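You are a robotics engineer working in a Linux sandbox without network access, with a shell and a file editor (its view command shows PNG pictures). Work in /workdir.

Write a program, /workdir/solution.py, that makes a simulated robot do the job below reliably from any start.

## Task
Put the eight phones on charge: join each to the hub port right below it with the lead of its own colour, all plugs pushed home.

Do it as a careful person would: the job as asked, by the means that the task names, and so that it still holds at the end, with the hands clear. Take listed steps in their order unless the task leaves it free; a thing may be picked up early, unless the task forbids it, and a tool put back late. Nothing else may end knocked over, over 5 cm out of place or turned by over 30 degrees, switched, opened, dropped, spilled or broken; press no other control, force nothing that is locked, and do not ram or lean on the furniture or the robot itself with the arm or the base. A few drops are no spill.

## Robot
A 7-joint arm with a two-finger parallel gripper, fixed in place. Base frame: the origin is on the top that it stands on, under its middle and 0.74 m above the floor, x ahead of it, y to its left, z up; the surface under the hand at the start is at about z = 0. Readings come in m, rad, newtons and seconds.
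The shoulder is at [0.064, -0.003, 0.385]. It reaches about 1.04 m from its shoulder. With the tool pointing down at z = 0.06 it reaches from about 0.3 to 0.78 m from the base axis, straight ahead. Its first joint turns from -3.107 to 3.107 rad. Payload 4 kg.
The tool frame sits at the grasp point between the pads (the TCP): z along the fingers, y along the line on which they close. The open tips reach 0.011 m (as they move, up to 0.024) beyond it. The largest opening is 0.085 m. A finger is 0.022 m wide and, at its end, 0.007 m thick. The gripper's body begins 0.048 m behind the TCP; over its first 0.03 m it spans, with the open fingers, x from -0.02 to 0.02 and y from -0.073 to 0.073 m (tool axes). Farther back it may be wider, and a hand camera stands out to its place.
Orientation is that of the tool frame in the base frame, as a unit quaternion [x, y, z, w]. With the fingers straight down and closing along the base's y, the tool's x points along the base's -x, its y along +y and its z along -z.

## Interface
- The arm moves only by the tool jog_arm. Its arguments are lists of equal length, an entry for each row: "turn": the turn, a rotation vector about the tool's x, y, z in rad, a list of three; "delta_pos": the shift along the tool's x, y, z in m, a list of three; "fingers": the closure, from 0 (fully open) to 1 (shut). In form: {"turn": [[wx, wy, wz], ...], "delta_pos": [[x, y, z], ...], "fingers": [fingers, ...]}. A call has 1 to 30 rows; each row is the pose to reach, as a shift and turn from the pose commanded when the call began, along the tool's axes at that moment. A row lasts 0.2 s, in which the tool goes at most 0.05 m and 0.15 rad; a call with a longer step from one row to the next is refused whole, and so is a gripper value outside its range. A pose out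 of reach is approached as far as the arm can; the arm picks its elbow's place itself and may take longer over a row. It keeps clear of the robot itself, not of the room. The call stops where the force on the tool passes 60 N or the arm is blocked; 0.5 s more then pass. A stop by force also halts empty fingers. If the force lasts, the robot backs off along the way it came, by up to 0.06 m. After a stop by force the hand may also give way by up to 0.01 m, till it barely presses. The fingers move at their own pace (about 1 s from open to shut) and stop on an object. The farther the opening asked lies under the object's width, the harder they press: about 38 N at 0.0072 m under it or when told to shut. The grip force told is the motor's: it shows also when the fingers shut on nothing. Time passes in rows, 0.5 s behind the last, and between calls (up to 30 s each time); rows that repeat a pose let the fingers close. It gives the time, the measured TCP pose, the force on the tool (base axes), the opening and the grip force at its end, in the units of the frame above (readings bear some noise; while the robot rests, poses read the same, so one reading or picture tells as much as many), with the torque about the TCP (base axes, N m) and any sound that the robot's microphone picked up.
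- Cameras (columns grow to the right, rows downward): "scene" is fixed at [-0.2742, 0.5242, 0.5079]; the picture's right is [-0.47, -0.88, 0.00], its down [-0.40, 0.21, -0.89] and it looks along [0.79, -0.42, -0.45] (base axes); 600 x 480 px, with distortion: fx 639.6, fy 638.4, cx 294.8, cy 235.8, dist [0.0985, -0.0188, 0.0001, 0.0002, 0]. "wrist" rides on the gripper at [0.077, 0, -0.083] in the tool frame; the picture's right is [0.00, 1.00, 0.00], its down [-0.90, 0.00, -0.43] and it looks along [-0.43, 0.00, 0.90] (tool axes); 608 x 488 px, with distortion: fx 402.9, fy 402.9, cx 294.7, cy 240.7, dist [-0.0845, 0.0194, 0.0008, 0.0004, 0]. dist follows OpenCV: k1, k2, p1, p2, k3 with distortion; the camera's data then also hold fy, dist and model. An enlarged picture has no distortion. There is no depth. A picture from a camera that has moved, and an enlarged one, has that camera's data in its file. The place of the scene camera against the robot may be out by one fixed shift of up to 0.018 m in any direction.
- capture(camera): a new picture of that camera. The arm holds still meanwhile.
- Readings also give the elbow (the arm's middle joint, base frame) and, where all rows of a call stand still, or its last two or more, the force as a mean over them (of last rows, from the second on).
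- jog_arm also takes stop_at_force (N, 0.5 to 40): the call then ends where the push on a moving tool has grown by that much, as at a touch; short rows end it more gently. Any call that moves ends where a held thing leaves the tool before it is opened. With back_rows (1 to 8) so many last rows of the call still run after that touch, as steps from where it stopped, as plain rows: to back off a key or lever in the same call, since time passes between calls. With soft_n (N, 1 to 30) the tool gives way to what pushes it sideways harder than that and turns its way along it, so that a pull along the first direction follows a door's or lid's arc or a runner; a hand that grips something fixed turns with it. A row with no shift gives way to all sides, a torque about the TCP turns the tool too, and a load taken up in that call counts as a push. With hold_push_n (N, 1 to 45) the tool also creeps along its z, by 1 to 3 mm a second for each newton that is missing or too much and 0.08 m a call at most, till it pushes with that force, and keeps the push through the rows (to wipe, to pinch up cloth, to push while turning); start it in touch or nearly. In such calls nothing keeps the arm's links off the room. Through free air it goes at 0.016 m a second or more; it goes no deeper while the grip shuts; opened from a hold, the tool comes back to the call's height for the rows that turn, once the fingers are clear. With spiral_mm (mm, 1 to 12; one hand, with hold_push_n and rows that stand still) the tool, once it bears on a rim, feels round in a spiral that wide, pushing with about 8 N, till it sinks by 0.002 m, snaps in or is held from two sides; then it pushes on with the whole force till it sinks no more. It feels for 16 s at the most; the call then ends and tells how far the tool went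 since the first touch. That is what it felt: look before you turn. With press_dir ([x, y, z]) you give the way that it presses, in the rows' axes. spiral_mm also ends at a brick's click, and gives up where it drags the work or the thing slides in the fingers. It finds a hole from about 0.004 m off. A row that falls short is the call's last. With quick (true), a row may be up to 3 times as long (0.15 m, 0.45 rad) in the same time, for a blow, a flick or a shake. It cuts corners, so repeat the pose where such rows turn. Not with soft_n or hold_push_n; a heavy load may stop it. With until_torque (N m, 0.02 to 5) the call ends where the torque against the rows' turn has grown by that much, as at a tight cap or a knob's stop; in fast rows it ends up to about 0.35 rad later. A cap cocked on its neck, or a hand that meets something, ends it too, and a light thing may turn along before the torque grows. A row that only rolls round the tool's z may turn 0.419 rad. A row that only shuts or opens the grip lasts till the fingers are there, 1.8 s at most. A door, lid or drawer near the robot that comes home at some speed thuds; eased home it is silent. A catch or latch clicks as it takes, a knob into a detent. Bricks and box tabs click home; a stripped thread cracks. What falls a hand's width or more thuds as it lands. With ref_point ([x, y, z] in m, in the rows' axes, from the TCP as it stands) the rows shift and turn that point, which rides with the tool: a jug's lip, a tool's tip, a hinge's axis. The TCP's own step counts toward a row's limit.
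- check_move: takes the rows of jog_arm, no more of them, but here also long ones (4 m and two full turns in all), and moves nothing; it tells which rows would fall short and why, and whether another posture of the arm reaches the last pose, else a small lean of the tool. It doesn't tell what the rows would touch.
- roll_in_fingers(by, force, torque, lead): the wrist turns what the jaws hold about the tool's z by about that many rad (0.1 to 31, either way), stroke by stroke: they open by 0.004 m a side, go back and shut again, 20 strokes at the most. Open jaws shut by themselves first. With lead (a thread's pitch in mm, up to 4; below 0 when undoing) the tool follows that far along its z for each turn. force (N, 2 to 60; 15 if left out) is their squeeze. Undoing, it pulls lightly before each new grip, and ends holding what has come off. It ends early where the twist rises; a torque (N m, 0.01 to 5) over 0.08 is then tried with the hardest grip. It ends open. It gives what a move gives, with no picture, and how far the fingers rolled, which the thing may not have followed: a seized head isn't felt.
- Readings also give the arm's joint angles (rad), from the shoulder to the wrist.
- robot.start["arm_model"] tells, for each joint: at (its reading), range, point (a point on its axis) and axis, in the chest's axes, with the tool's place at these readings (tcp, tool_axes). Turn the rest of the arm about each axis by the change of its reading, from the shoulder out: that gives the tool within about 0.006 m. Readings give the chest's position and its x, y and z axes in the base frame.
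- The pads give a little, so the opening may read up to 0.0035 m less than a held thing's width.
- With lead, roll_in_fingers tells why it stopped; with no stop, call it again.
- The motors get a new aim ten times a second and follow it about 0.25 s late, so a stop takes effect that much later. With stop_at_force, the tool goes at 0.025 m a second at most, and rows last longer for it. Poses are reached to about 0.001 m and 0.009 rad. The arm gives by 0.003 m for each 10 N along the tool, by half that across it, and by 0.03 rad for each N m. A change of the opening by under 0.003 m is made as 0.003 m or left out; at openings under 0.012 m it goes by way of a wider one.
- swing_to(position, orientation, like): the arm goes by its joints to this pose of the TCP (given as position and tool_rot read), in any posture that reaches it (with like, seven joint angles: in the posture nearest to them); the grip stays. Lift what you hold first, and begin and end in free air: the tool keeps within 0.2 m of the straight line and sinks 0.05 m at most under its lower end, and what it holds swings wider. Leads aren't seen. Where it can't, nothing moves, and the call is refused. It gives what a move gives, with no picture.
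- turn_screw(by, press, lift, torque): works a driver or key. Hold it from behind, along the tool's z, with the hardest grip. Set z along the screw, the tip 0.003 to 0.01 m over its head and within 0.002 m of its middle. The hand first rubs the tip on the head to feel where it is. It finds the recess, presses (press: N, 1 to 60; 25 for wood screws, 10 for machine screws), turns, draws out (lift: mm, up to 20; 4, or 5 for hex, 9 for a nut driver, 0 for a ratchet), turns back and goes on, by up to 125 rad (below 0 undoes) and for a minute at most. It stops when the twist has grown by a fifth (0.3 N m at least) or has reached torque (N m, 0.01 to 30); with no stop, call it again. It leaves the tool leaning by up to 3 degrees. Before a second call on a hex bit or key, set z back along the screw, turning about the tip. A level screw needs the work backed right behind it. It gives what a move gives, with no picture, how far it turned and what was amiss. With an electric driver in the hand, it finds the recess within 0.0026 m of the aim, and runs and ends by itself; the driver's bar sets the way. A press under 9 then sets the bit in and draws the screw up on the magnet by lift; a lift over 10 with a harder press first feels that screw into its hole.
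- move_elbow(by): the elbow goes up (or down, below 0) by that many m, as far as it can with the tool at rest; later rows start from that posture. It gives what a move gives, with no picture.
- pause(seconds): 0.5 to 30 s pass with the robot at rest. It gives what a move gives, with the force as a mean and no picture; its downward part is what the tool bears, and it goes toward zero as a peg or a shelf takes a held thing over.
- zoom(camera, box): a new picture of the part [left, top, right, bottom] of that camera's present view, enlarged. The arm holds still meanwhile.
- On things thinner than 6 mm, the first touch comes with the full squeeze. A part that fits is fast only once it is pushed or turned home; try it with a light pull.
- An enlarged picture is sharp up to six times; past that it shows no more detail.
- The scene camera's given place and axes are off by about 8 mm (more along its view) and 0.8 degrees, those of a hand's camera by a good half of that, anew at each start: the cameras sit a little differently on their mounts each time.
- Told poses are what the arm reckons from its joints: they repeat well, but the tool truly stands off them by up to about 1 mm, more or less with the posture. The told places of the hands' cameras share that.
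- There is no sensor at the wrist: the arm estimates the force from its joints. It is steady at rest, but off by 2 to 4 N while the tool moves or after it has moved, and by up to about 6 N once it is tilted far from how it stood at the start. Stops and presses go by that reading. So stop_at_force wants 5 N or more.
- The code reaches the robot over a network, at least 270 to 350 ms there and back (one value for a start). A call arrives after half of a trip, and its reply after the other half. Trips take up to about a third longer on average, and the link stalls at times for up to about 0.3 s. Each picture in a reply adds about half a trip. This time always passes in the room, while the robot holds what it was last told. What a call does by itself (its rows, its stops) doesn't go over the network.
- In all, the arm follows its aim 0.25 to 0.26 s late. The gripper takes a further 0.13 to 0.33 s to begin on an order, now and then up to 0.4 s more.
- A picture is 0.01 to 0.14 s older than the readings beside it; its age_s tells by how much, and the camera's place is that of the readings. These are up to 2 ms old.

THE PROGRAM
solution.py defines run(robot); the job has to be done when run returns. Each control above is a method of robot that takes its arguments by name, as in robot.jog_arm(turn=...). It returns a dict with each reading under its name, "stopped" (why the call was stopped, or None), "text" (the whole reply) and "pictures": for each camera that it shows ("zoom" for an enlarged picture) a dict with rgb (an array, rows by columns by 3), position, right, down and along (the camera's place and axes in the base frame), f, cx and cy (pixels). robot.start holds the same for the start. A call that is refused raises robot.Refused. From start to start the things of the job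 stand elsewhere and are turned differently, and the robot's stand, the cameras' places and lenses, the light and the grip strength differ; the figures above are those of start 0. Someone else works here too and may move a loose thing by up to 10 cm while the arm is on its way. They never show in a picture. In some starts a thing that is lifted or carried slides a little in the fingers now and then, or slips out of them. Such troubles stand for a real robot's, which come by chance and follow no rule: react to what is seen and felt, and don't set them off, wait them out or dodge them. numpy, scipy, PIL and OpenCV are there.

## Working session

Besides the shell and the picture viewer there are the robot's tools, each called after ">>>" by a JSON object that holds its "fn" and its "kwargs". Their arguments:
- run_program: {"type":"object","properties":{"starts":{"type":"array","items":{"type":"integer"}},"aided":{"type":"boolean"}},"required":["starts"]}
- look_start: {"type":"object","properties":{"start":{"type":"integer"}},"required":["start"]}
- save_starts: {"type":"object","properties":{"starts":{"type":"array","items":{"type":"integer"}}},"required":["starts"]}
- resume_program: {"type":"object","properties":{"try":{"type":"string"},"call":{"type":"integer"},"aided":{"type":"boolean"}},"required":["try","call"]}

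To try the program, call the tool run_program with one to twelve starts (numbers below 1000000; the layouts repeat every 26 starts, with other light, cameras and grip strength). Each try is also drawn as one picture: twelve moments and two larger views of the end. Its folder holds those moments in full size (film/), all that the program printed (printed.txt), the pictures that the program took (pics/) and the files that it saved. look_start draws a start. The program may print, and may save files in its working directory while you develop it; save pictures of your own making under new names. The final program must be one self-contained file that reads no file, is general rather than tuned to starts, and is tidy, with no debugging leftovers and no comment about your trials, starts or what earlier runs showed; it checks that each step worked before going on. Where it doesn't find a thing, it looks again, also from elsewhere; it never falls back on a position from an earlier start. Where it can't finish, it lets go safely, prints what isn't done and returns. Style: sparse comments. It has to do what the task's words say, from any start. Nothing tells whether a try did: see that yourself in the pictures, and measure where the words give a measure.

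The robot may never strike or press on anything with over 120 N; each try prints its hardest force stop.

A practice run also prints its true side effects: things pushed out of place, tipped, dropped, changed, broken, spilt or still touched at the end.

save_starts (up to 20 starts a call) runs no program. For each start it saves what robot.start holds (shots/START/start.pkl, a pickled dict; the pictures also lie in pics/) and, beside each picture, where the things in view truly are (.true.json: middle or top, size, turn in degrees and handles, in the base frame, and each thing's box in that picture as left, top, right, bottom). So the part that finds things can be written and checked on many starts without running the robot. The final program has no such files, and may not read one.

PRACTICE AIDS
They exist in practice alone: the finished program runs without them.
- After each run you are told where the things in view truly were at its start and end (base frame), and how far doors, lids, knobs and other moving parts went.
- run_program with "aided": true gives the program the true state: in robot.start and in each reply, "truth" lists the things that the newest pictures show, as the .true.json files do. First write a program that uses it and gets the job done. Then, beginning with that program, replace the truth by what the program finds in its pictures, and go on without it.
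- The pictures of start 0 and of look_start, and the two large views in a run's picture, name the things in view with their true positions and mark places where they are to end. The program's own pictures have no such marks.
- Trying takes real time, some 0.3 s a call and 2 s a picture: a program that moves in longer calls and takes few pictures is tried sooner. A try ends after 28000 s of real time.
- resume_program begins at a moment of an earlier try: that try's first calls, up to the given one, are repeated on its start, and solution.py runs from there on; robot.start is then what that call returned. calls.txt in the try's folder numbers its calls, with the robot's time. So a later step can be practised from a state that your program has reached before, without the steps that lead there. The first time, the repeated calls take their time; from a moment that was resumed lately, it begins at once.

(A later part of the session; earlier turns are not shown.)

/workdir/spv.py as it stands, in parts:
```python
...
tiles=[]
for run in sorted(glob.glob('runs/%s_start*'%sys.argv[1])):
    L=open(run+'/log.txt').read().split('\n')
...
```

>>> {"fn": "run_program", "kwargs": {"starts": [362,363,364,365,366,367,368,369,370,371,372,373]}}

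```text
start 362: the program ran to its end; ended at 1088 s after 691 calls; force stops 0; side effects: none; picture: runs/054_start362/film.png
truly, at the start (base frame, m): red charging lead middle [0.326, 0.208, 0.002]; wide red plug middle [0.288, 0.269, 0.004], turned 19.0 degrees; small red plug middle [0.32, 0.279, 0.004], turned 19.0 degrees; yellow charging lead middle [0.534, 0.208, 0.002]; wide yellow plug middle [0.499, 0.272, 0.004], turned 15.0 degrees; small yellow plug middle [0.532, 0.279, 0.004], turned 15.0 degrees; blue charging lead middle [0.239, 0.174, 0.002]; wide blue plug middle [0.213, 0.241, 0.004], turned 9.0 degrees; small blue plug middle [0.246, 0.245, 0.004], turned 8.0 degrees; white charging lead middle [0.38, 0.207, 0.002]; wide white plug middle [0.357, 0.276, 0.004], turned 5.0 degrees; small white plug middle [0.391, 0.278, 0.004], turned 5.0 degrees; green charging lead middle [0.653, 0.158, 0.002]; wide green plug middle [0.648, 0.23, 0.004], turned -10.0 degrees; small green plug middle [0.682, 0.223, 0.004], turned -10.0 degrees; purple charging lead middle [0.743, 0.192, 0.002]
truly, at the end (base frame, m): red charging lead middle [0.271, 0.322, 0.047]; wide red plug middle [0.247, 0.342, 0.032], turned 0.0 degrees; small red plug middle [0.248, 0.395, 0.079], turned 0.0 degrees; yellow charging lead middle [0.336, 0.321, 0.046]; wide yellow plug middle [0.313, 0.342, 0.032], turned 0.0 degrees; small yellow plug middle [0.313, 0.395, 0.079], turned 0.0 degrees; blue charging lead middle [0.404, 0.324, 0.05]; wide blue plug middle [0.379, 0.342, 0.033], turned 0.0 degrees; small blue plug middle [0.38, 0.395, 0.079], turned 0.0 degrees; white charging lead middle [0.468, 0.322, 0.044]; wide white plug middle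 [0.445, 0.342, 0.032], turned 0.0 degrees; small white plug middle [0.444, 0.395, 0.079], turned 0.0 degrees; green charging lead middle [0.534, 0.324, 0.045]; wide green plug middle [0.511, 0.342, 0.032], turned 0.0 degrees; small green plug middle [0.511, 0.395, 0.079], turned 0.0 degrees; purple charging lead middle [0.599, 0.322, 0.043]
Setback at port 2: stopped in row 7: the held thing left the tool; the commanded pose is now the measured one
All phones are on charge.

start 363: the program ran to its end; ended at 1451 s after 895 calls; force stops 0; side effects: none; picture: runs/054_start363/film.png
truly, at the start (base frame, m): red charging lead middle [0.339, 0.163, 0.004]; wide red plug middle [0.344, 0.234, 0.004], turned -18.0 degrees; small red plug middle [0.376, 0.224, 0.004], turned -17.0 degrees; yellow charging lead middle [0.561, 0.207, 0.002]; wide yellow plug middle [0.547, 0.279, 0.004], turned -2.0 degrees; small yellow plug middle [0.581, 0.276, 0.004], turned -2.0 degrees; blue charging lead middle [0.296, 0.187, 0.003]; wide blue plug middle [0.261, 0.251, 0.004], turned 17.0 degrees; small blue plug middle [0.293, 0.258, 0.004], turned 15.0 degrees; white charging lead middle [0.388, 0.251, 0.002]; wide white plug middle [0.339, 0.307, 0.004], turned 7.0 degrees; small white plug middle [0.373, 0.31, 0.004], turned 7.0 degrees; green charging lead middle [0.709, 0.238, 0.002]; wide green plug middle [0.688, 0.307, 0.004], turned 4.0 degrees; small green plug middle [0.722, 0.308, 0.004], turned 4.0 degrees; purple charging lead middle [0.769, 0.115, 0.002]
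truly, at the end (base frame, m): red charging lead middle [0.316, 0.31, 0.052]; wide red plug middle [0.297, 0.342, 0.032], turned 0.0 degrees; small red plug middle [0.297, 0.395, 0.079], turned 0.0 degrees; yellow charging lead middle [0.386, 0.325, 0.046]; wide yellow plug middle [0.363, 0.342, 0.032], turned 0.0 degrees; small yellow plug middle [0.363, 0.395, 0.079], turned 0.0 degrees; blue charging lead middle [0.46, 0.338, 0.051]; wide blue plug middle [0.429, 0.342, 0.032], turned 1.0 degrees; small blue plug middle [0.429, 0.395, 0.079], turned 0.0 degrees; white charging lead middle [0.532, 0.346, 0.058]; wide white plug middle [0.495, 0.342, 0.032], turned 0.0 degrees; small white plug middle [0.495, 0.395, 0.078], turned 0.0 degrees; green charging lead middle [0.583, 0.323, 0.044]; wide green plug middle [0.561, 0.342, 0.032], turned 0.0 degrees; small green plug middle [0.56, 0.395, 0.079], turned 0.0 degrees; purple charging lead middle [0.651, 0.328, 0.047]
Setback at port 4: the plug has shifted in the fingers
All phones are on charge.

start 364: the program ran to its end; ended at 1199 s after 742 calls; force stops 0; side effects: none; picture: runs/054_start364/film.png
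truly, at the start (base frame, m): red charging lead middle [0.296, 0.216, 0.002]; wide red plug middle [0.287, 0.287, 0.004], turned -6.0 degrees; small red plug middle [0.321, 0.282, 0.004], turned -6.0 degrees; yellow charging lead middle [0.517, 0.221, 0.002]; wide yellow plug middle [0.5, 0.291, 0.004], turned 0.0 degrees; small yellow plug middle [0.534, 0.29, 0.004], turned 0.0 degrees; blue charging lead middle [0.253, 0.135, 0.002]; wide blue plug middle [0.225, 0.202, 0.004], turned 9.0 degrees; small blue plug middle [0.259, 0.206, 0.004], turned 9.0 degrees; white charging lead middle [0.376, 0.222, 0.002]; wide white plug middle [0.359, 0.292, 0.004], turned 0.0 degrees; small white plug middle [0.393, 0.291, 0.004], turned 0.0 degrees; green charging lead middle [0.621, 0.154, 0.003]; wide green plug middle [0.639, 0.225, 0.004], turned -28.0 degrees; small green plug middle [0.668, 0.207, 0.004], turned -28.0 degrees; purple charging lead middle [0.675, 0.236, 0.002]
truly, at the end (base frame, m): red charging lead middle [0.271, 0.322, 0.047]; wide red plug middle [0.247, 0.342, 0.032], turned 0.0 degrees; small red plug middle [0.247, 0.395, 0.079], turned 0.0 degrees; yellow charging lead middle [0.337, 0.316, 0.043]; wide yellow plug middle [0.313, 0.342, 0.032], turned 0.0 degrees; small yellow plug middle [0.313, 0.395, 0.079], turned 0.0 degrees; blue charging lead middle [0.403, 0.326, 0.047]; wide blue plug middle [0.379, 0.342, 0.033], turned 0.0 degrees; small blue plug middle [0.379, 0.395, 0.079], turned 0.0 degrees; white charging lead middle [0.47, 0.318, 0.046]; wide white plug middle [0.445, 0.342, 0.032], turned 0.0 degrees; small white plug middle [0.445, 0.395, 0.079], turned 0.0 degrees; green charging lead middle [0.534, 0.324,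 0.044]; wide green plug middle [0.511, 0.342, 0.032], turned 0.0 degrees; small green plug middle [0.511, 0.395, 0.079], turned 0.0 degrees; purple charging lead middle [0.6, 0.324, 0.044]
All phones are on charge.

start 365: the program ran to its end; ended at 1065 s after 689 calls; force stops 0; side effects: none; picture: runs/054_start365/film.png
truly, at the start (base frame, m): red charging lead middle [0.295, 0.225, 0.002]; wide red plug middle [0.282, 0.296, 0.004], turned -3.0 degrees; small red plug middle [0.315, 0.293, 0.004], turned -3.0 degrees; yellow charging lead middle [0.521, 0.225, 0.002]; wide yellow plug middle [0.495, 0.293, 0.004], turned 8.0 degrees; small yellow plug middle [0.529, 0.296, 0.004], turned 8.0 degrees; blue charging lead middle [0.22, 0.145, 0.002]; wide blue plug middle [0.224, 0.217, 0.004], turned -17.0 degrees; small blue plug middle [0.256, 0.206, 0.004], turned -17.0 degrees; white charging lead middle [0.382, 0.171, 0.002]; wide white plug middle [0.348, 0.234, 0.004], turned 15.0 degrees; small white plug middle [0.381, 0.242, 0.004], turned 15.0 degrees; green charging lead middle [0.653, 0.209, 0.002]; wide green plug middle [0.636, 0.28, 0.004], turned 0.0 degrees; small green plug middle [0.67, 0.278, 0.004], turned 0.0 degrees; purple charging lead middle [0.708, 0.195, 0.002]
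truly, at the end (base frame, m): red charging lead middle [0.259, 0.32, 0.067]; wide red plug middle [0.247, 0.342, 0.032], turned 0.0 degrees; small red plug middle [0.247, 0.395, 0.079], turned 0.0 degrees; yellow charging lead middle [0.336, 0.324, 0.043]; wide yellow plug middle [0.313, 0.342, 0.032], turned 0.0 degrees; small yellow plug middle [0.313, 0.395, 0.079], turned 0.0 degrees; blue charging lead middle [0.4, 0.31, 0.053]; wide blue plug middle [0.379, 0.342, 0.032], turned 0.0 degrees; small blue plug middle [0.379, 0.395, 0.079], turned 0.0 degrees; white charging lead middle [0.468, 0.323, 0.045]; wide white plug middle [0.445, 0.342, 0.032], turned 0.0 degrees; small white plug middle [0.445, 0.395, 0.079], turned 0.0 degrees; green charging lead middle [0.533, 0.322, 0.043]; wide green plug middle [0.511, 0.342, 0.032], turned 0.0 degrees; small green plug middle [0.51, 0.395, 0.079], turned 0.0 degrees; purple charging lead middle [0.601, 0.327, 0.042]
All phones are on charge.

start 366: the program ran to its end; ended at 1165 s after 712 calls; force stops 0; side effects: none; picture: runs/054_start366/film.png
truly, at the start (base frame, m): red charging lead middle [0.31, 0.221, 0.002]; wide red plug middle [0.286, 0.289, 0.004], turned 6.0 degrees; small red plug middle [0.32, 0.292, 0.004], turned 6.0 degrees; yellow charging lead middle [0.515, 0.171, 0.002]; wide yellow plug middle [0.499, 0.242, 0.004], turned -1.0 degrees; small yellow plug middle [0.533, 0.24, 0.004], turned -1.0 degrees; blue charging lead middle [0.248, 0.223, 0.002]; wide blue plug middle [0.211, 0.284, 0.004], turned 18.0 degrees; small blue plug middle [0.244, 0.294, 0.004], turned 18.0 degrees; white charging lead middle [0.373, 0.207, 0.002]; wide white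 plug middle [0.353, 0.277, 0.004], turned 3.0 degrees; small white plug middle [0.387, 0.277, 0.004], turned 2.0 degrees; green charging lead middle [0.631, 0.154, 0.002]; wide green plug middle [0.625, 0.226, 0.004], turned -9.0 degrees; small green plug middle [0.658, 0.22, 0.004], turned -9.0 degrees; purple charging lead middle [0.691, 0.232, 0.002]
truly, at the end (base frame, m): red charging lead middle [0.271, 0.322, 0.047]; wide red plug middle [0.247, 0.342, 0.032], turned 0.0 degrees; small red plug middle [0.248, 0.395, 0.079], turned 0.0 degrees; yellow charging lead middle [0.341, 0.338, 0.059]; wide yellow plug middle [0.313, 0.342, 0.033], turned 0.0 degrees; small yellow plug middle [0.313, 0.395, 0.079], turned 0.0 degrees; blue charging lead middle [0.402, 0.321, 0.047]; wide blue plug middle [0.379, 0.342, 0.032], turned -1.0 degrees; small blue plug middle [0.379, 0.395, 0.079], turned 0.0 degrees; white charging lead middle [0.468, 0.315, 0.048]; wide white plug middle [0.445, 0.342, 0.032], turned 0.0 degrees; small white plug middle [0.445, 0.395, 0.079], turned 0.0 degrees; green charging lead middle [0.533, 0.32, 0.046]; wide green plug middle [0.511, 0.342, 0.032], turned 0.0 degrees; small green plug middle [0.511, 0.395, 0.079], turned 0.0 degrees; purple charging lead middle [0.6, 0.324, 0.044]
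All phones are on charge.

start 367: the program ran to its end; ended at 1124 s after 676 calls; force stops 0; side effects: none; picture: runs/054_start367/film.png
truly, at the start (base frame, m): red charging lead middle [0.303, 0.127, 0.002]; wide red plug middle [0.287, 0.198, 0.004], turned -1.0 degrees; small red plug middle [0.321, 0.196, 0.004], turned -1.0 degrees; yellow charging lead middle [0.495, 0.114, 0.002]; wide yellow plug middle [0.496, 0.186, 0.004], turned -15.0 degrees; small yellow plug middle [0.529, 0.177, 0.004], turned -14.0 degrees; blue charging lead middle [0.199, 0.179, 0.002]; wide blue plug middle [0.209, 0.252, 0.004], turned -27.0 degrees; small blue plug middle [0.238, 0.236, 0.004], turned -27.0 degrees; white charging lead middle [0.373, 0.154, 0.002]; wide white plug middle [0.354, 0.224, 0.004], turned 1.0 degrees; small white plug middle [0.388, 0.224, 0.004], turned 1.0 degrees; green charging lead middle [0.641, 0.141, 0.002]; wide green plug middle [0.637, 0.214, 0.004], turned -11.0 degrees; small green plug middle [0.67, 0.206, 0.004], turned -11.0 degrees; purple charging lead middle [0.75, 0.185, 0.002]
truly, at the end (base frame, m): red charging lead middle [0.271, 0.272, 0.047]; wide red plug middle [0.247, 0.292, 0.032], turned 0.0 degrees; small red plug middle [0.248, 0.345, 0.079], turned 0.0 degrees; yellow charging lead middle [0.336, 0.268, 0.045]; wide yellow plug middle [0.313, 0.292, 0.032], turned 0.0 degrees; small yellow plug middle [0.313, 0.345, 0.079], turned 0.0 degrees; blue charging lead middle [0.409, 0.282, 0.051]; wide blue plug middle [0.379, 0.292, 0.032], turned 0.0 degrees; small blue plug middle [0.379, 0.345, 0.079], turned 0.0 degrees; white charging lead middle [0.467, 0.272, 0.044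]; wide white plug middle [0.445, 0.292, 0.032], turned 0.0 degrees; small white plug middle [0.445, 0.345, 0.079], turned 0.0 degrees; green charging lead middle [0.535, 0.266, 0.047]; wide green plug middle [0.511, 0.292, 0.032], turned 0.0 degrees; small green plug middle [0.511, 0.345, 0.079], turned 0.0 degrees; purple charging lead middle [0.6, 0.274, 0.043]
All phones are on charge.

start 368: the program ran to its end; ended at 1174 s after 740 calls; force stops 0; side effects: none; picture: runs/054_start368/film.png
truly, at the start (base frame, m): red charging lead middle [0.315, 0.155, 0.002]; wide red plug middle [0.288, 0.221, 0.004], turned 12.0 degrees; small red plug middle [0.308, 0.225, 0.004], turned 17.0 degrees; yellow charging lead middle [0.5, 0.225, 0.002]; wide yellow plug middle [0.494, 0.297, 0.004], turned -9.0 degrees; small yellow plug middle [0.528, 0.291, 0.004], turned -9.0 degrees; blue charging lead middle [0.225, 0.21, 0.002]; wide blue plug middle [0.215, 0.281, 0.004], turned -5.0 degrees; small blue plug middle [0.249, 0.277, 0.004], turned -5.0 degrees; white charging lead middle [0.351, 0.22, 0.002]; wide white plug middle [0.333, 0.29, 0.004], turned 1.0 degrees; small white plug middle [0.367, 0.289, 0.004], turned 1.0 degrees; green charging lead middle [0.651, 0.223, 0.002]; wide green plug middle [0.638, 0.294, 0.004], turned -3.0 degrees; small green plug middle [0.672, 0.291, 0.004], turned -3.0 degrees; purple charging lead middle [0.719, 0.123, 0.002]
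truly, at the end (base frame, m): red charging lead middle [0.27, 0.321, 0.048]; wide red plug middle [0.247, 0.342, 0.032], turned 0.0 degrees; small red plug middle [0.247, 0.395, 0.079], turned 0.0 degrees; yellow charging lead middle [0.338, 0.316, 0.042]; wide yellow plug middle [0.313, 0.342, 0.032], turned 0.0 degrees; small yellow plug middle [0.314, 0.395, 0.079], turned 0.0 degrees; blue charging lead middle [0.402, 0.321, 0.045]; wide blue plug middle [0.379, 0.342, 0.032], turned 0.0 degrees; small blue plug middle [0.379, 0.395, 0.079], turned 0.0 degrees; white charging lead middle [0.469, 0.316, 0.047]; wide white plug middle [0.445, 0.342, 0.032], turned 0.0 degrees; small white plug middle [0.445, 0.395, 0.079], turned 0.0 degrees; green charging lead middle [0.533, 0.322, 0.044]; wide green plug middle [0.511, 0.342, 0.032], turned 0.0 degrees; small green plug middle [0.51, 0.395, 0.079], turned 0.0 degrees; purple charging lead middle [0.6, 0.325, 0.046]
Setback at port 4: stopped in row 7: the held thing left the tool; the commanded pose is now the measured one
All phones are on charge.

start 369: the program ran to its end; ended at 1308 s after 780 calls; force stops 0; side effects: none; picture: runs/054_start369/film.png
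truly, at the start (base frame, m): red charging lead middle [0.372, 0.11, 0.002]; wide red plug middle [0.327, 0.166, 0.004], turned 25.0 degrees; small red plug middle [0.359, 0.179, 0.004], turned 25.0 degrees; yellow charging lead middle [0.544, 0.141, 0.002]; wide yellow plug middle [0.543, 0.214, 0.004], turned -13.0 degrees; small yellow plug middle [0.576, 0.205, 0.004], turned -13.0 degrees; blue charging lead middle [0.307, 0.178, 0.002]; wide blue plug middle [0.316, 0.233, 0.004], turned 5.0 degrees; small blue plug middle [0.35, 0.235, 0.004], turned 5.0 degrees; white charging lead middle [0.428, 0.14, 0.002]; wide white plug middle [0.409, 0.21, 0.004], turned 1.0 degrees; small white plug middle [0.443, 0.21, 0.004], turned 1.0 degrees; green charging lead middle [0.715, 0.101, 0.002]; wide green plug middle [0.696, 0.165, 0.004], turned 2.0 degrees; small green plug middle [0.721, 0.175, 0.004], turned 0.0 degrees; purple charging lead middle [0.746, 0.168, 0.002]
truly, at the end (base frame, m): red charging lead middle [0.32, 0.27, 0.047]; wide red plug middle [0.297, 0.292, 0.032], turned 0.0 degrees; small red plug middle [0.298, 0.345, 0.079], turned 0.0 degrees; yellow charging lead middle [0.386, 0.274, 0.043]; wide yellow plug middle [0.363, 0.292, 0.032], turned 0.0 degrees; small yellow plug middle [0.364, 0.345, 0.079], turned 0.0 degrees; blue charging lead middle [0.402, 0.267, 0.052]; wide blue plug middle [0.429, 0.292, 0.032], turned 0.0 degrees; small blue plug middle [0.429, 0.345, 0.079], turned 0.0 degrees; white charging lead middle [0.518, 0.273, 0.045]; wide white plug middle [0.495, 0.292, 0.032], turned 0.0 degrees; small white plug middle [0.495, 0.345, 0.079], turned 0.0 degrees; green charging lead middle [0.584, 0.276, 0.045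]; wide green plug middle [0.561, 0.292, 0.032], turned 0.0 degrees; small green plug middle [0.56, 0.345, 0.079], turned 0.0 degrees; purple charging lead middle [0.653, 0.28, 0.049]
All phones are on charge.

start 370: the program ran to its end; ended at 1152 s after 689 calls; force stops 0; side effects: none; picture: runs/054_start370/film.png
truly, at the start (base frame, m): red charging lead middle [0.366, 0.109, 0.002]; wide red plug middle [0.34, 0.177, 0.004], turned 7.0 degrees; small red plug middle [0.374, 0.18, 0.004], turned 7.0 degrees; yellow charging lead middle [0.56, 0.191, 0.002]; wide yellow plug middle [0.54, 0.261, 0.004], turned 3.0 degrees; small yellow plug middle [0.574, 0.262, 0.004], turned 3.0 degrees; blue charging lead middle [0.284, 0.113, 0.002]; wide blue plug middle [0.271, 0.184, 0.004], turned -3.0 degrees; small blue plug middle [0.305, 0.181, 0.004], turned -3.0 degrees; white charging lead middle [0.41, 0.192, 0.002]; wide white plug middle [0.406, 0.264, 0.004], turned -10.0 degrees; small white plug middle [0.439, 0.257, 0.004], turned -10.0 degrees; green charging lead middle [0.679, 0.101, 0.002]; wide green plug middle [0.678, 0.174, 0.004], turned -13.0 degrees; small green plug middle [0.711, 0.165, 0.004], turned -13.0 degrees; purple charging lead middle [0.803, 0.136, 0.002]
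truly, at the end (base frame, m): red charging lead middle [0.32, 0.27, 0.048]; wide red plug middle [0.297, 0.292, 0.032], turned 0.0 degrees; small red plug middle [0.297, 0.345, 0.079], turned 0.0 degrees; yellow charging lead middle [0.391, 0.275, 0.048]; wide yellow plug middle [0.363, 0.292, 0.032], turned 0.0 degrees; small yellow plug middle [0.363, 0.345, 0.079], turned 0.0 degrees; blue charging lead middle [0.451, 0.269, 0.047]; wide blue plug middle [0.429, 0.292, 0.032], turned 0.0 degrees; small blue plug middle [0.428, 0.345, 0.079], turned 0.0 degrees; white charging lead middle [0.518, 0.274, 0.045]; wide white plug middle [0.495, 0.292, 0.032], turned 0.0 degrees; small white plug middle [0.495, 0.345, 0.079], turned 0.0 degrees; green charging lead middle [0.584, 0.271, 0.046]; wide green plug middle [0.561, 0.292, 0.032], turned 0.0 degrees; small green plug middle [0.561, 0.345, 0.079], turned 0.0 degrees; purple charging lead middle [0.646, 0.262, 0.045]
All phones are on charge.

start 371: the program ran to its end; ended at 1309 s after 778 calls; force stops 0; side effects: none; picture: runs/054_start371/film.png
truly, at the start (base frame, m): red charging lead middle [0.323, 0.146, 0.002]; wide red plug middle [0.348, 0.215, 0.004], turned -31.0 degrees; small red plug middle [0.374, 0.194, 0.004], turned -32.0 degrees; yellow charging lead middle [0.566, 0.2, 0.002]; wide yellow plug middle [0.546, 0.27, 0.004], turned 3.0 degrees; small yellow plug middle [0.58, 0.27, 0.004], turned 3.0 degrees; blue charging lead middle [0.292, 0.146, 0.004]; wide blue plug middle [0.262, 0.209, 0.004], turned 9.0 degrees; small blue plug middle [0.293, 0.219, 0.004], turned 11.0 degrees; white charging lead middle [0.518, 0.143, 0.002]; wide white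 plug middle [0.495, 0.212, 0.004], turned 5.0 degrees; small white plug middle [0.529, 0.214, 0.004], turned 5.0 degrees; green charging lead middle [0.693, 0.14, 0.003]; wide green plug middle [0.677, 0.21, 0.005], turned 0.0 degrees; small green plug middle [0.711, 0.208, 0.004], turned -1.0 degrees; purple charging lead middle [0.778, 0.237, 0.002]
truly, at the end (base frame, m): red charging lead middle [0.321, 0.325, 0.045]; wide red plug middle [0.297, 0.342, 0.032], turned 0.0 degrees; small red plug middle [0.297, 0.395, 0.079], turned 0.0 degrees; yellow charging lead middle [0.387, 0.327, 0.047]; wide yellow plug middle [0.363, 0.342, 0.032], turned 0.0 degrees; small yellow plug middle [0.363, 0.395, 0.079], turned 0.0 degrees; blue charging lead middle [0.451, 0.322, 0.044]; wide blue plug middle [0.429, 0.342, 0.032], turned 0.0 degrees; small blue plug middle [0.429, 0.395, 0.079], turned 0.0 degrees; white charging lead middle [0.519, 0.326, 0.046]; wide white plug middle [0.495, 0.342, 0.032], turned 0.0 degrees; small white plug middle [0.495, 0.395, 0.079], turned 0.0 degrees; green charging lead middle [0.579, 0.309, 0.058]; wide green plug middle [0.561, 0.342, 0.032], turned 0.0 degrees; small green plug middle [0.561, 0.395, 0.079], turned 0.0 degrees; purple charging lead middle [0.65, 0.325, 0.045]
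All phones are on charge.

start 372: the program ran to its end; ended at 1197 s after 767 calls; force stops 0; side effects: none; picture: runs/054_start372/film.png
truly, at the start (base frame, m): red charging lead middle [0.327, 0.121, 0.002]; wide red plug middle [0.286, 0.18, 0.004], turned 22.0 degrees; small red plug middle [0.318, 0.192, 0.004], turned 20.0 degrees; yellow charging lead middle [0.518, 0.154, 0.002]; wide yellow plug middle [0.493, 0.223, 0.004], turned 7.0 degrees; small yellow plug middle [0.527, 0.225, 0.004], turned 7.0 degrees; blue charging lead middle [0.217, 0.133, 0.002]; wide blue plug middle [0.211, 0.205, 0.004], turned -9.0 degrees; small blue plug middle [0.245, 0.199, 0.004], turned -9.0 degrees; white charging lead middle [0.362, 0.177, 0.002]; wide white plug middle [0.352, 0.249, 0.004], turned -6.0 degrees; small white plug middle [0.386, 0.244, 0.004], turned -6.0 degrees; green charging lead middle [0.649, 0.129, 0.003]; wide green plug middle [0.632, 0.199, 0.004], turned 1.0 degrees; small green plug middle [0.666, 0.198, 0.004], turned 0.0 degrees; purple charging lead middle [0.743, 0.195, 0.002]
truly, at the end (base frame, m): red charging lead middle [0.272, 0.272, 0.048]; wide red plug middle [0.247, 0.292, 0.032], turned 0.0 degrees; small red plug middle [0.248, 0.345, 0.079], turned 0.0 degrees; yellow charging lead middle [0.336, 0.272, 0.045]; wide yellow plug middle [0.313, 0.292, 0.032], turned 0.0 degrees; small yellow plug middle [0.314, 0.345, 0.079], turned 0.0 degrees; blue charging lead middle [0.4, 0.265, 0.048]; wide blue plug middle [0.379, 0.292, 0.032], turned 0.0 degrees; small blue plug middle [0.379, 0.345, 0.079], turned 0.0 degrees; white charging lead middle [0.468, 0.272, 0.045]; wide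 white plug middle [0.445, 0.292, 0.032], turned 0.0 degrees; small white plug middle [0.445, 0.345, 0.079], turned 0.0 degrees; green charging lead middle [0.535, 0.267, 0.047]; wide green plug middle [0.511, 0.292, 0.032], turned 0.0 degrees; small green plug middle [0.511, 0.345, 0.079], turned 0.0 degrees; purple charging lead middle [0.6, 0.272, 0.043]
All phones are on charge.

start 373: the program ran to its end; ended at 1110 s after 688 calls; force stops 0; side effects: none; picture: runs/054_start373/film.png
truly, at the start (base frame, m): red charging lead middle [0.369, 0.203, 0.002]; wide red plug middle [0.34, 0.269, 0.004], turned 10.0 degrees; small red plug middle [0.373, 0.274, 0.004], turned 10.0 degrees; yellow charging lead middle [0.573, 0.191, 0.002]; wide yellow plug middle [0.545, 0.258, 0.004], turned 10.0 degrees; small yellow plug middle [0.578, 0.262, 0.004], turned 10.0 degrees; blue charging lead middle [0.273, 0.239, 0.002]; wide blue plug middle [0.261, 0.311, 0.004], turned -4.0 degrees; small blue plug middle [0.295, 0.307, 0.004], turned -4.0 degrees; white charging lead middle [0.436, 0.237, 0.002]; wide white plug middle [0.409, 0.305, 0.004], turned 8.0 degrees; small white plug middle [0.443, 0.308, 0.004], turned 8.0 degrees; green charging lead middle [0.692, 0.167, 0.002]; wide green plug middle [0.699, 0.239, 0.004], turned -19.0 degrees; small green plug middle [0.731, 0.227, 0.004], turned -19.0 degrees; purple charging lead middle [0.759, 0.226, 0.002]
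truly, at the end (base frame, m): red charging lead middle [0.322, 0.328, 0.048]; wide red plug middle [0.297, 0.342, 0.032], turned 0.0 degrees; small red plug middle [0.297, 0.395, 0.079], turned 0.0 degrees; yellow charging lead middle [0.386, 0.325, 0.046]; wide yellow plug middle [0.363, 0.342, 0.032], turned 0.0 degrees; small yellow plug middle [0.363, 0.395, 0.079], turned 0.0 degrees; blue charging lead middle [0.453, 0.326, 0.047]; wide blue plug middle [0.429, 0.342, 0.032], turned 0.0 degrees; small blue plug middle [0.428, 0.395, 0.079], turned 0.0 degrees; white charging lead middle [0.518, 0.323, 0.045]; wide white plug middle [0.495, 0.342, 0.032], turned 0.0 degrees; small white plug middle [0.495, 0.395, 0.079], turned 0.0 degrees; green charging lead middle [0.584, 0.315, 0.048]; wide green plug middle [0.561, 0.342, 0.032], turned 0.0 degrees; small green plug middle [0.561, 0.395, 0.079], turned 0.0 degrees; purple charging lead middle [0.65, 0.325, 0.045]
All phones are on charge.
```

```bash
cd /workdir && ls runs/054_start362 runs/054_start362/film; ls runs/054_start362/pics | tail -8; ls runs/054_start362/pics | wc -l; cat runs/054_start362/printed.txt; tail -3 runs/054_start362/calls.txt; cat sh.py
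```

```text
runs/054_start362:
calls.txt
film
film.png
pics
printed.txt
solution.py

runs/054_start362/film:
00_0s.png
01_47s.png
02_89s.png
03_140s.png
04_199s.png
05_280s.png
06_346s.png
07_481s.png
08_660s.png
09_812s.png
10_950s.png
11_1088s.png
741_zoom.json
741_zoom.png
742_zoom.json
742_zoom.png
744_zoom.json
744_zoom.png
745_zoom.json
745_zoom.png
424
Setback at port 2: stopped in row 7: the held thing left the tool; the commanded pose is now the measured one
All phones are on charge.
689 1085.8 s zoom
690 1086.3 s zoom
691 1088.0 s jog_arm
import sys
from dv import *
cols=int(sys.argv[1]); w=int(sys.argv[2]); ims=[]
for f in sys.argv[3:]:
    im=bgr(P(f)['rgb']) if f.endswith('.pkl') else cv2.imread(f)
    cv2.putText(im,f.split('/')[-1][:-4],(5,22),0,.8,(255,0,255),2); ims.append(im)
mont(ims,'v/m.jpg',cols,w,int(w*ims[0].shape[0]/ims[0].shape[1]))
```

View /workdir/runs/054_start363/film.png

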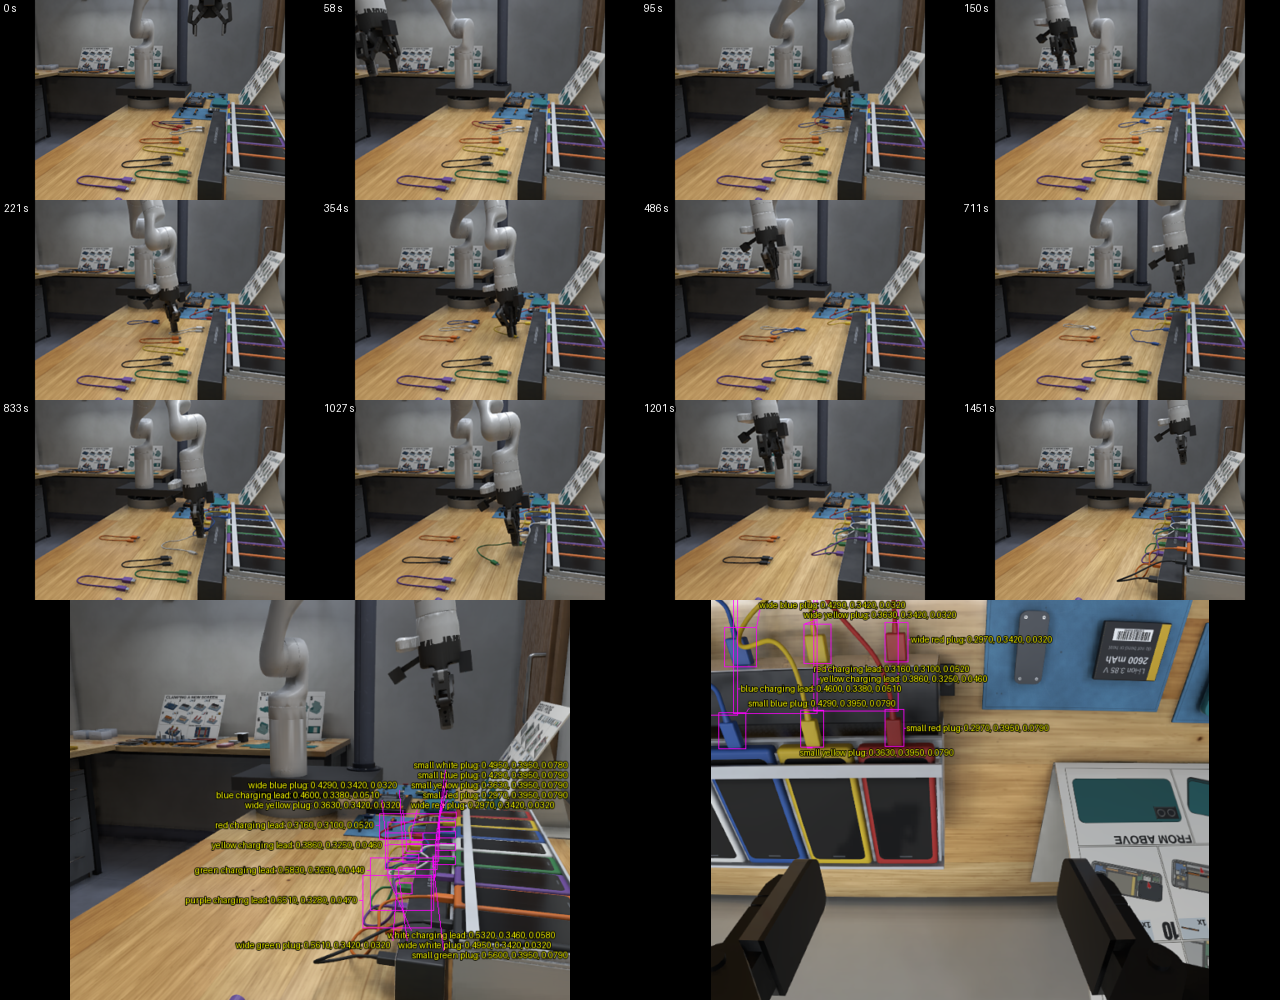

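```bash
cd /workdir && cat > fin.py <<'EOF'
import sys,glob,cv2,numpy as np,os
# fin.py NNN first count : final close-ups of ports 8,7,6
runs=sorted(glob.glob('runs/%s_start*'%sys.argv[1]))[int(sys.argv[2]):][:int(sys.argv[3])]
rows=[]
for r in runs:
    fs=sorted(glob.glob(r+'/pics/*_zoom.png'),key=lambda f:int(os.path.basename(f).split('_')[0]))[-16:][:6]
    ims=[]
    for f in fs:
        im=cv2.imread(f); h,w=im.shape[:2]
        im=im[int(h*.12):int(h*.88),int(w*.12):int(w*.88)]
        im=(255*(im/255.)**0.7).astype(np.uint8)
        ims.append(cv2.resize(im,(266,214),interpolation=cv2.INTER_AREA))
    cv2.putText(ims[0],r.split('start')[1],(5,22),0,.7,(255,0,255),2)
    rows.append(np.hstack(ims))
cv2.imwrite('v/m.jpg',np.vstack(rows),[1,90])
EOF
python3 fin.py 054 0 6; cp v/m.jpg v/m1.jpg; python3 fin.py 054 6 6; cp v/m.jpg v/m2.jpg
```

```text
(no output)
```

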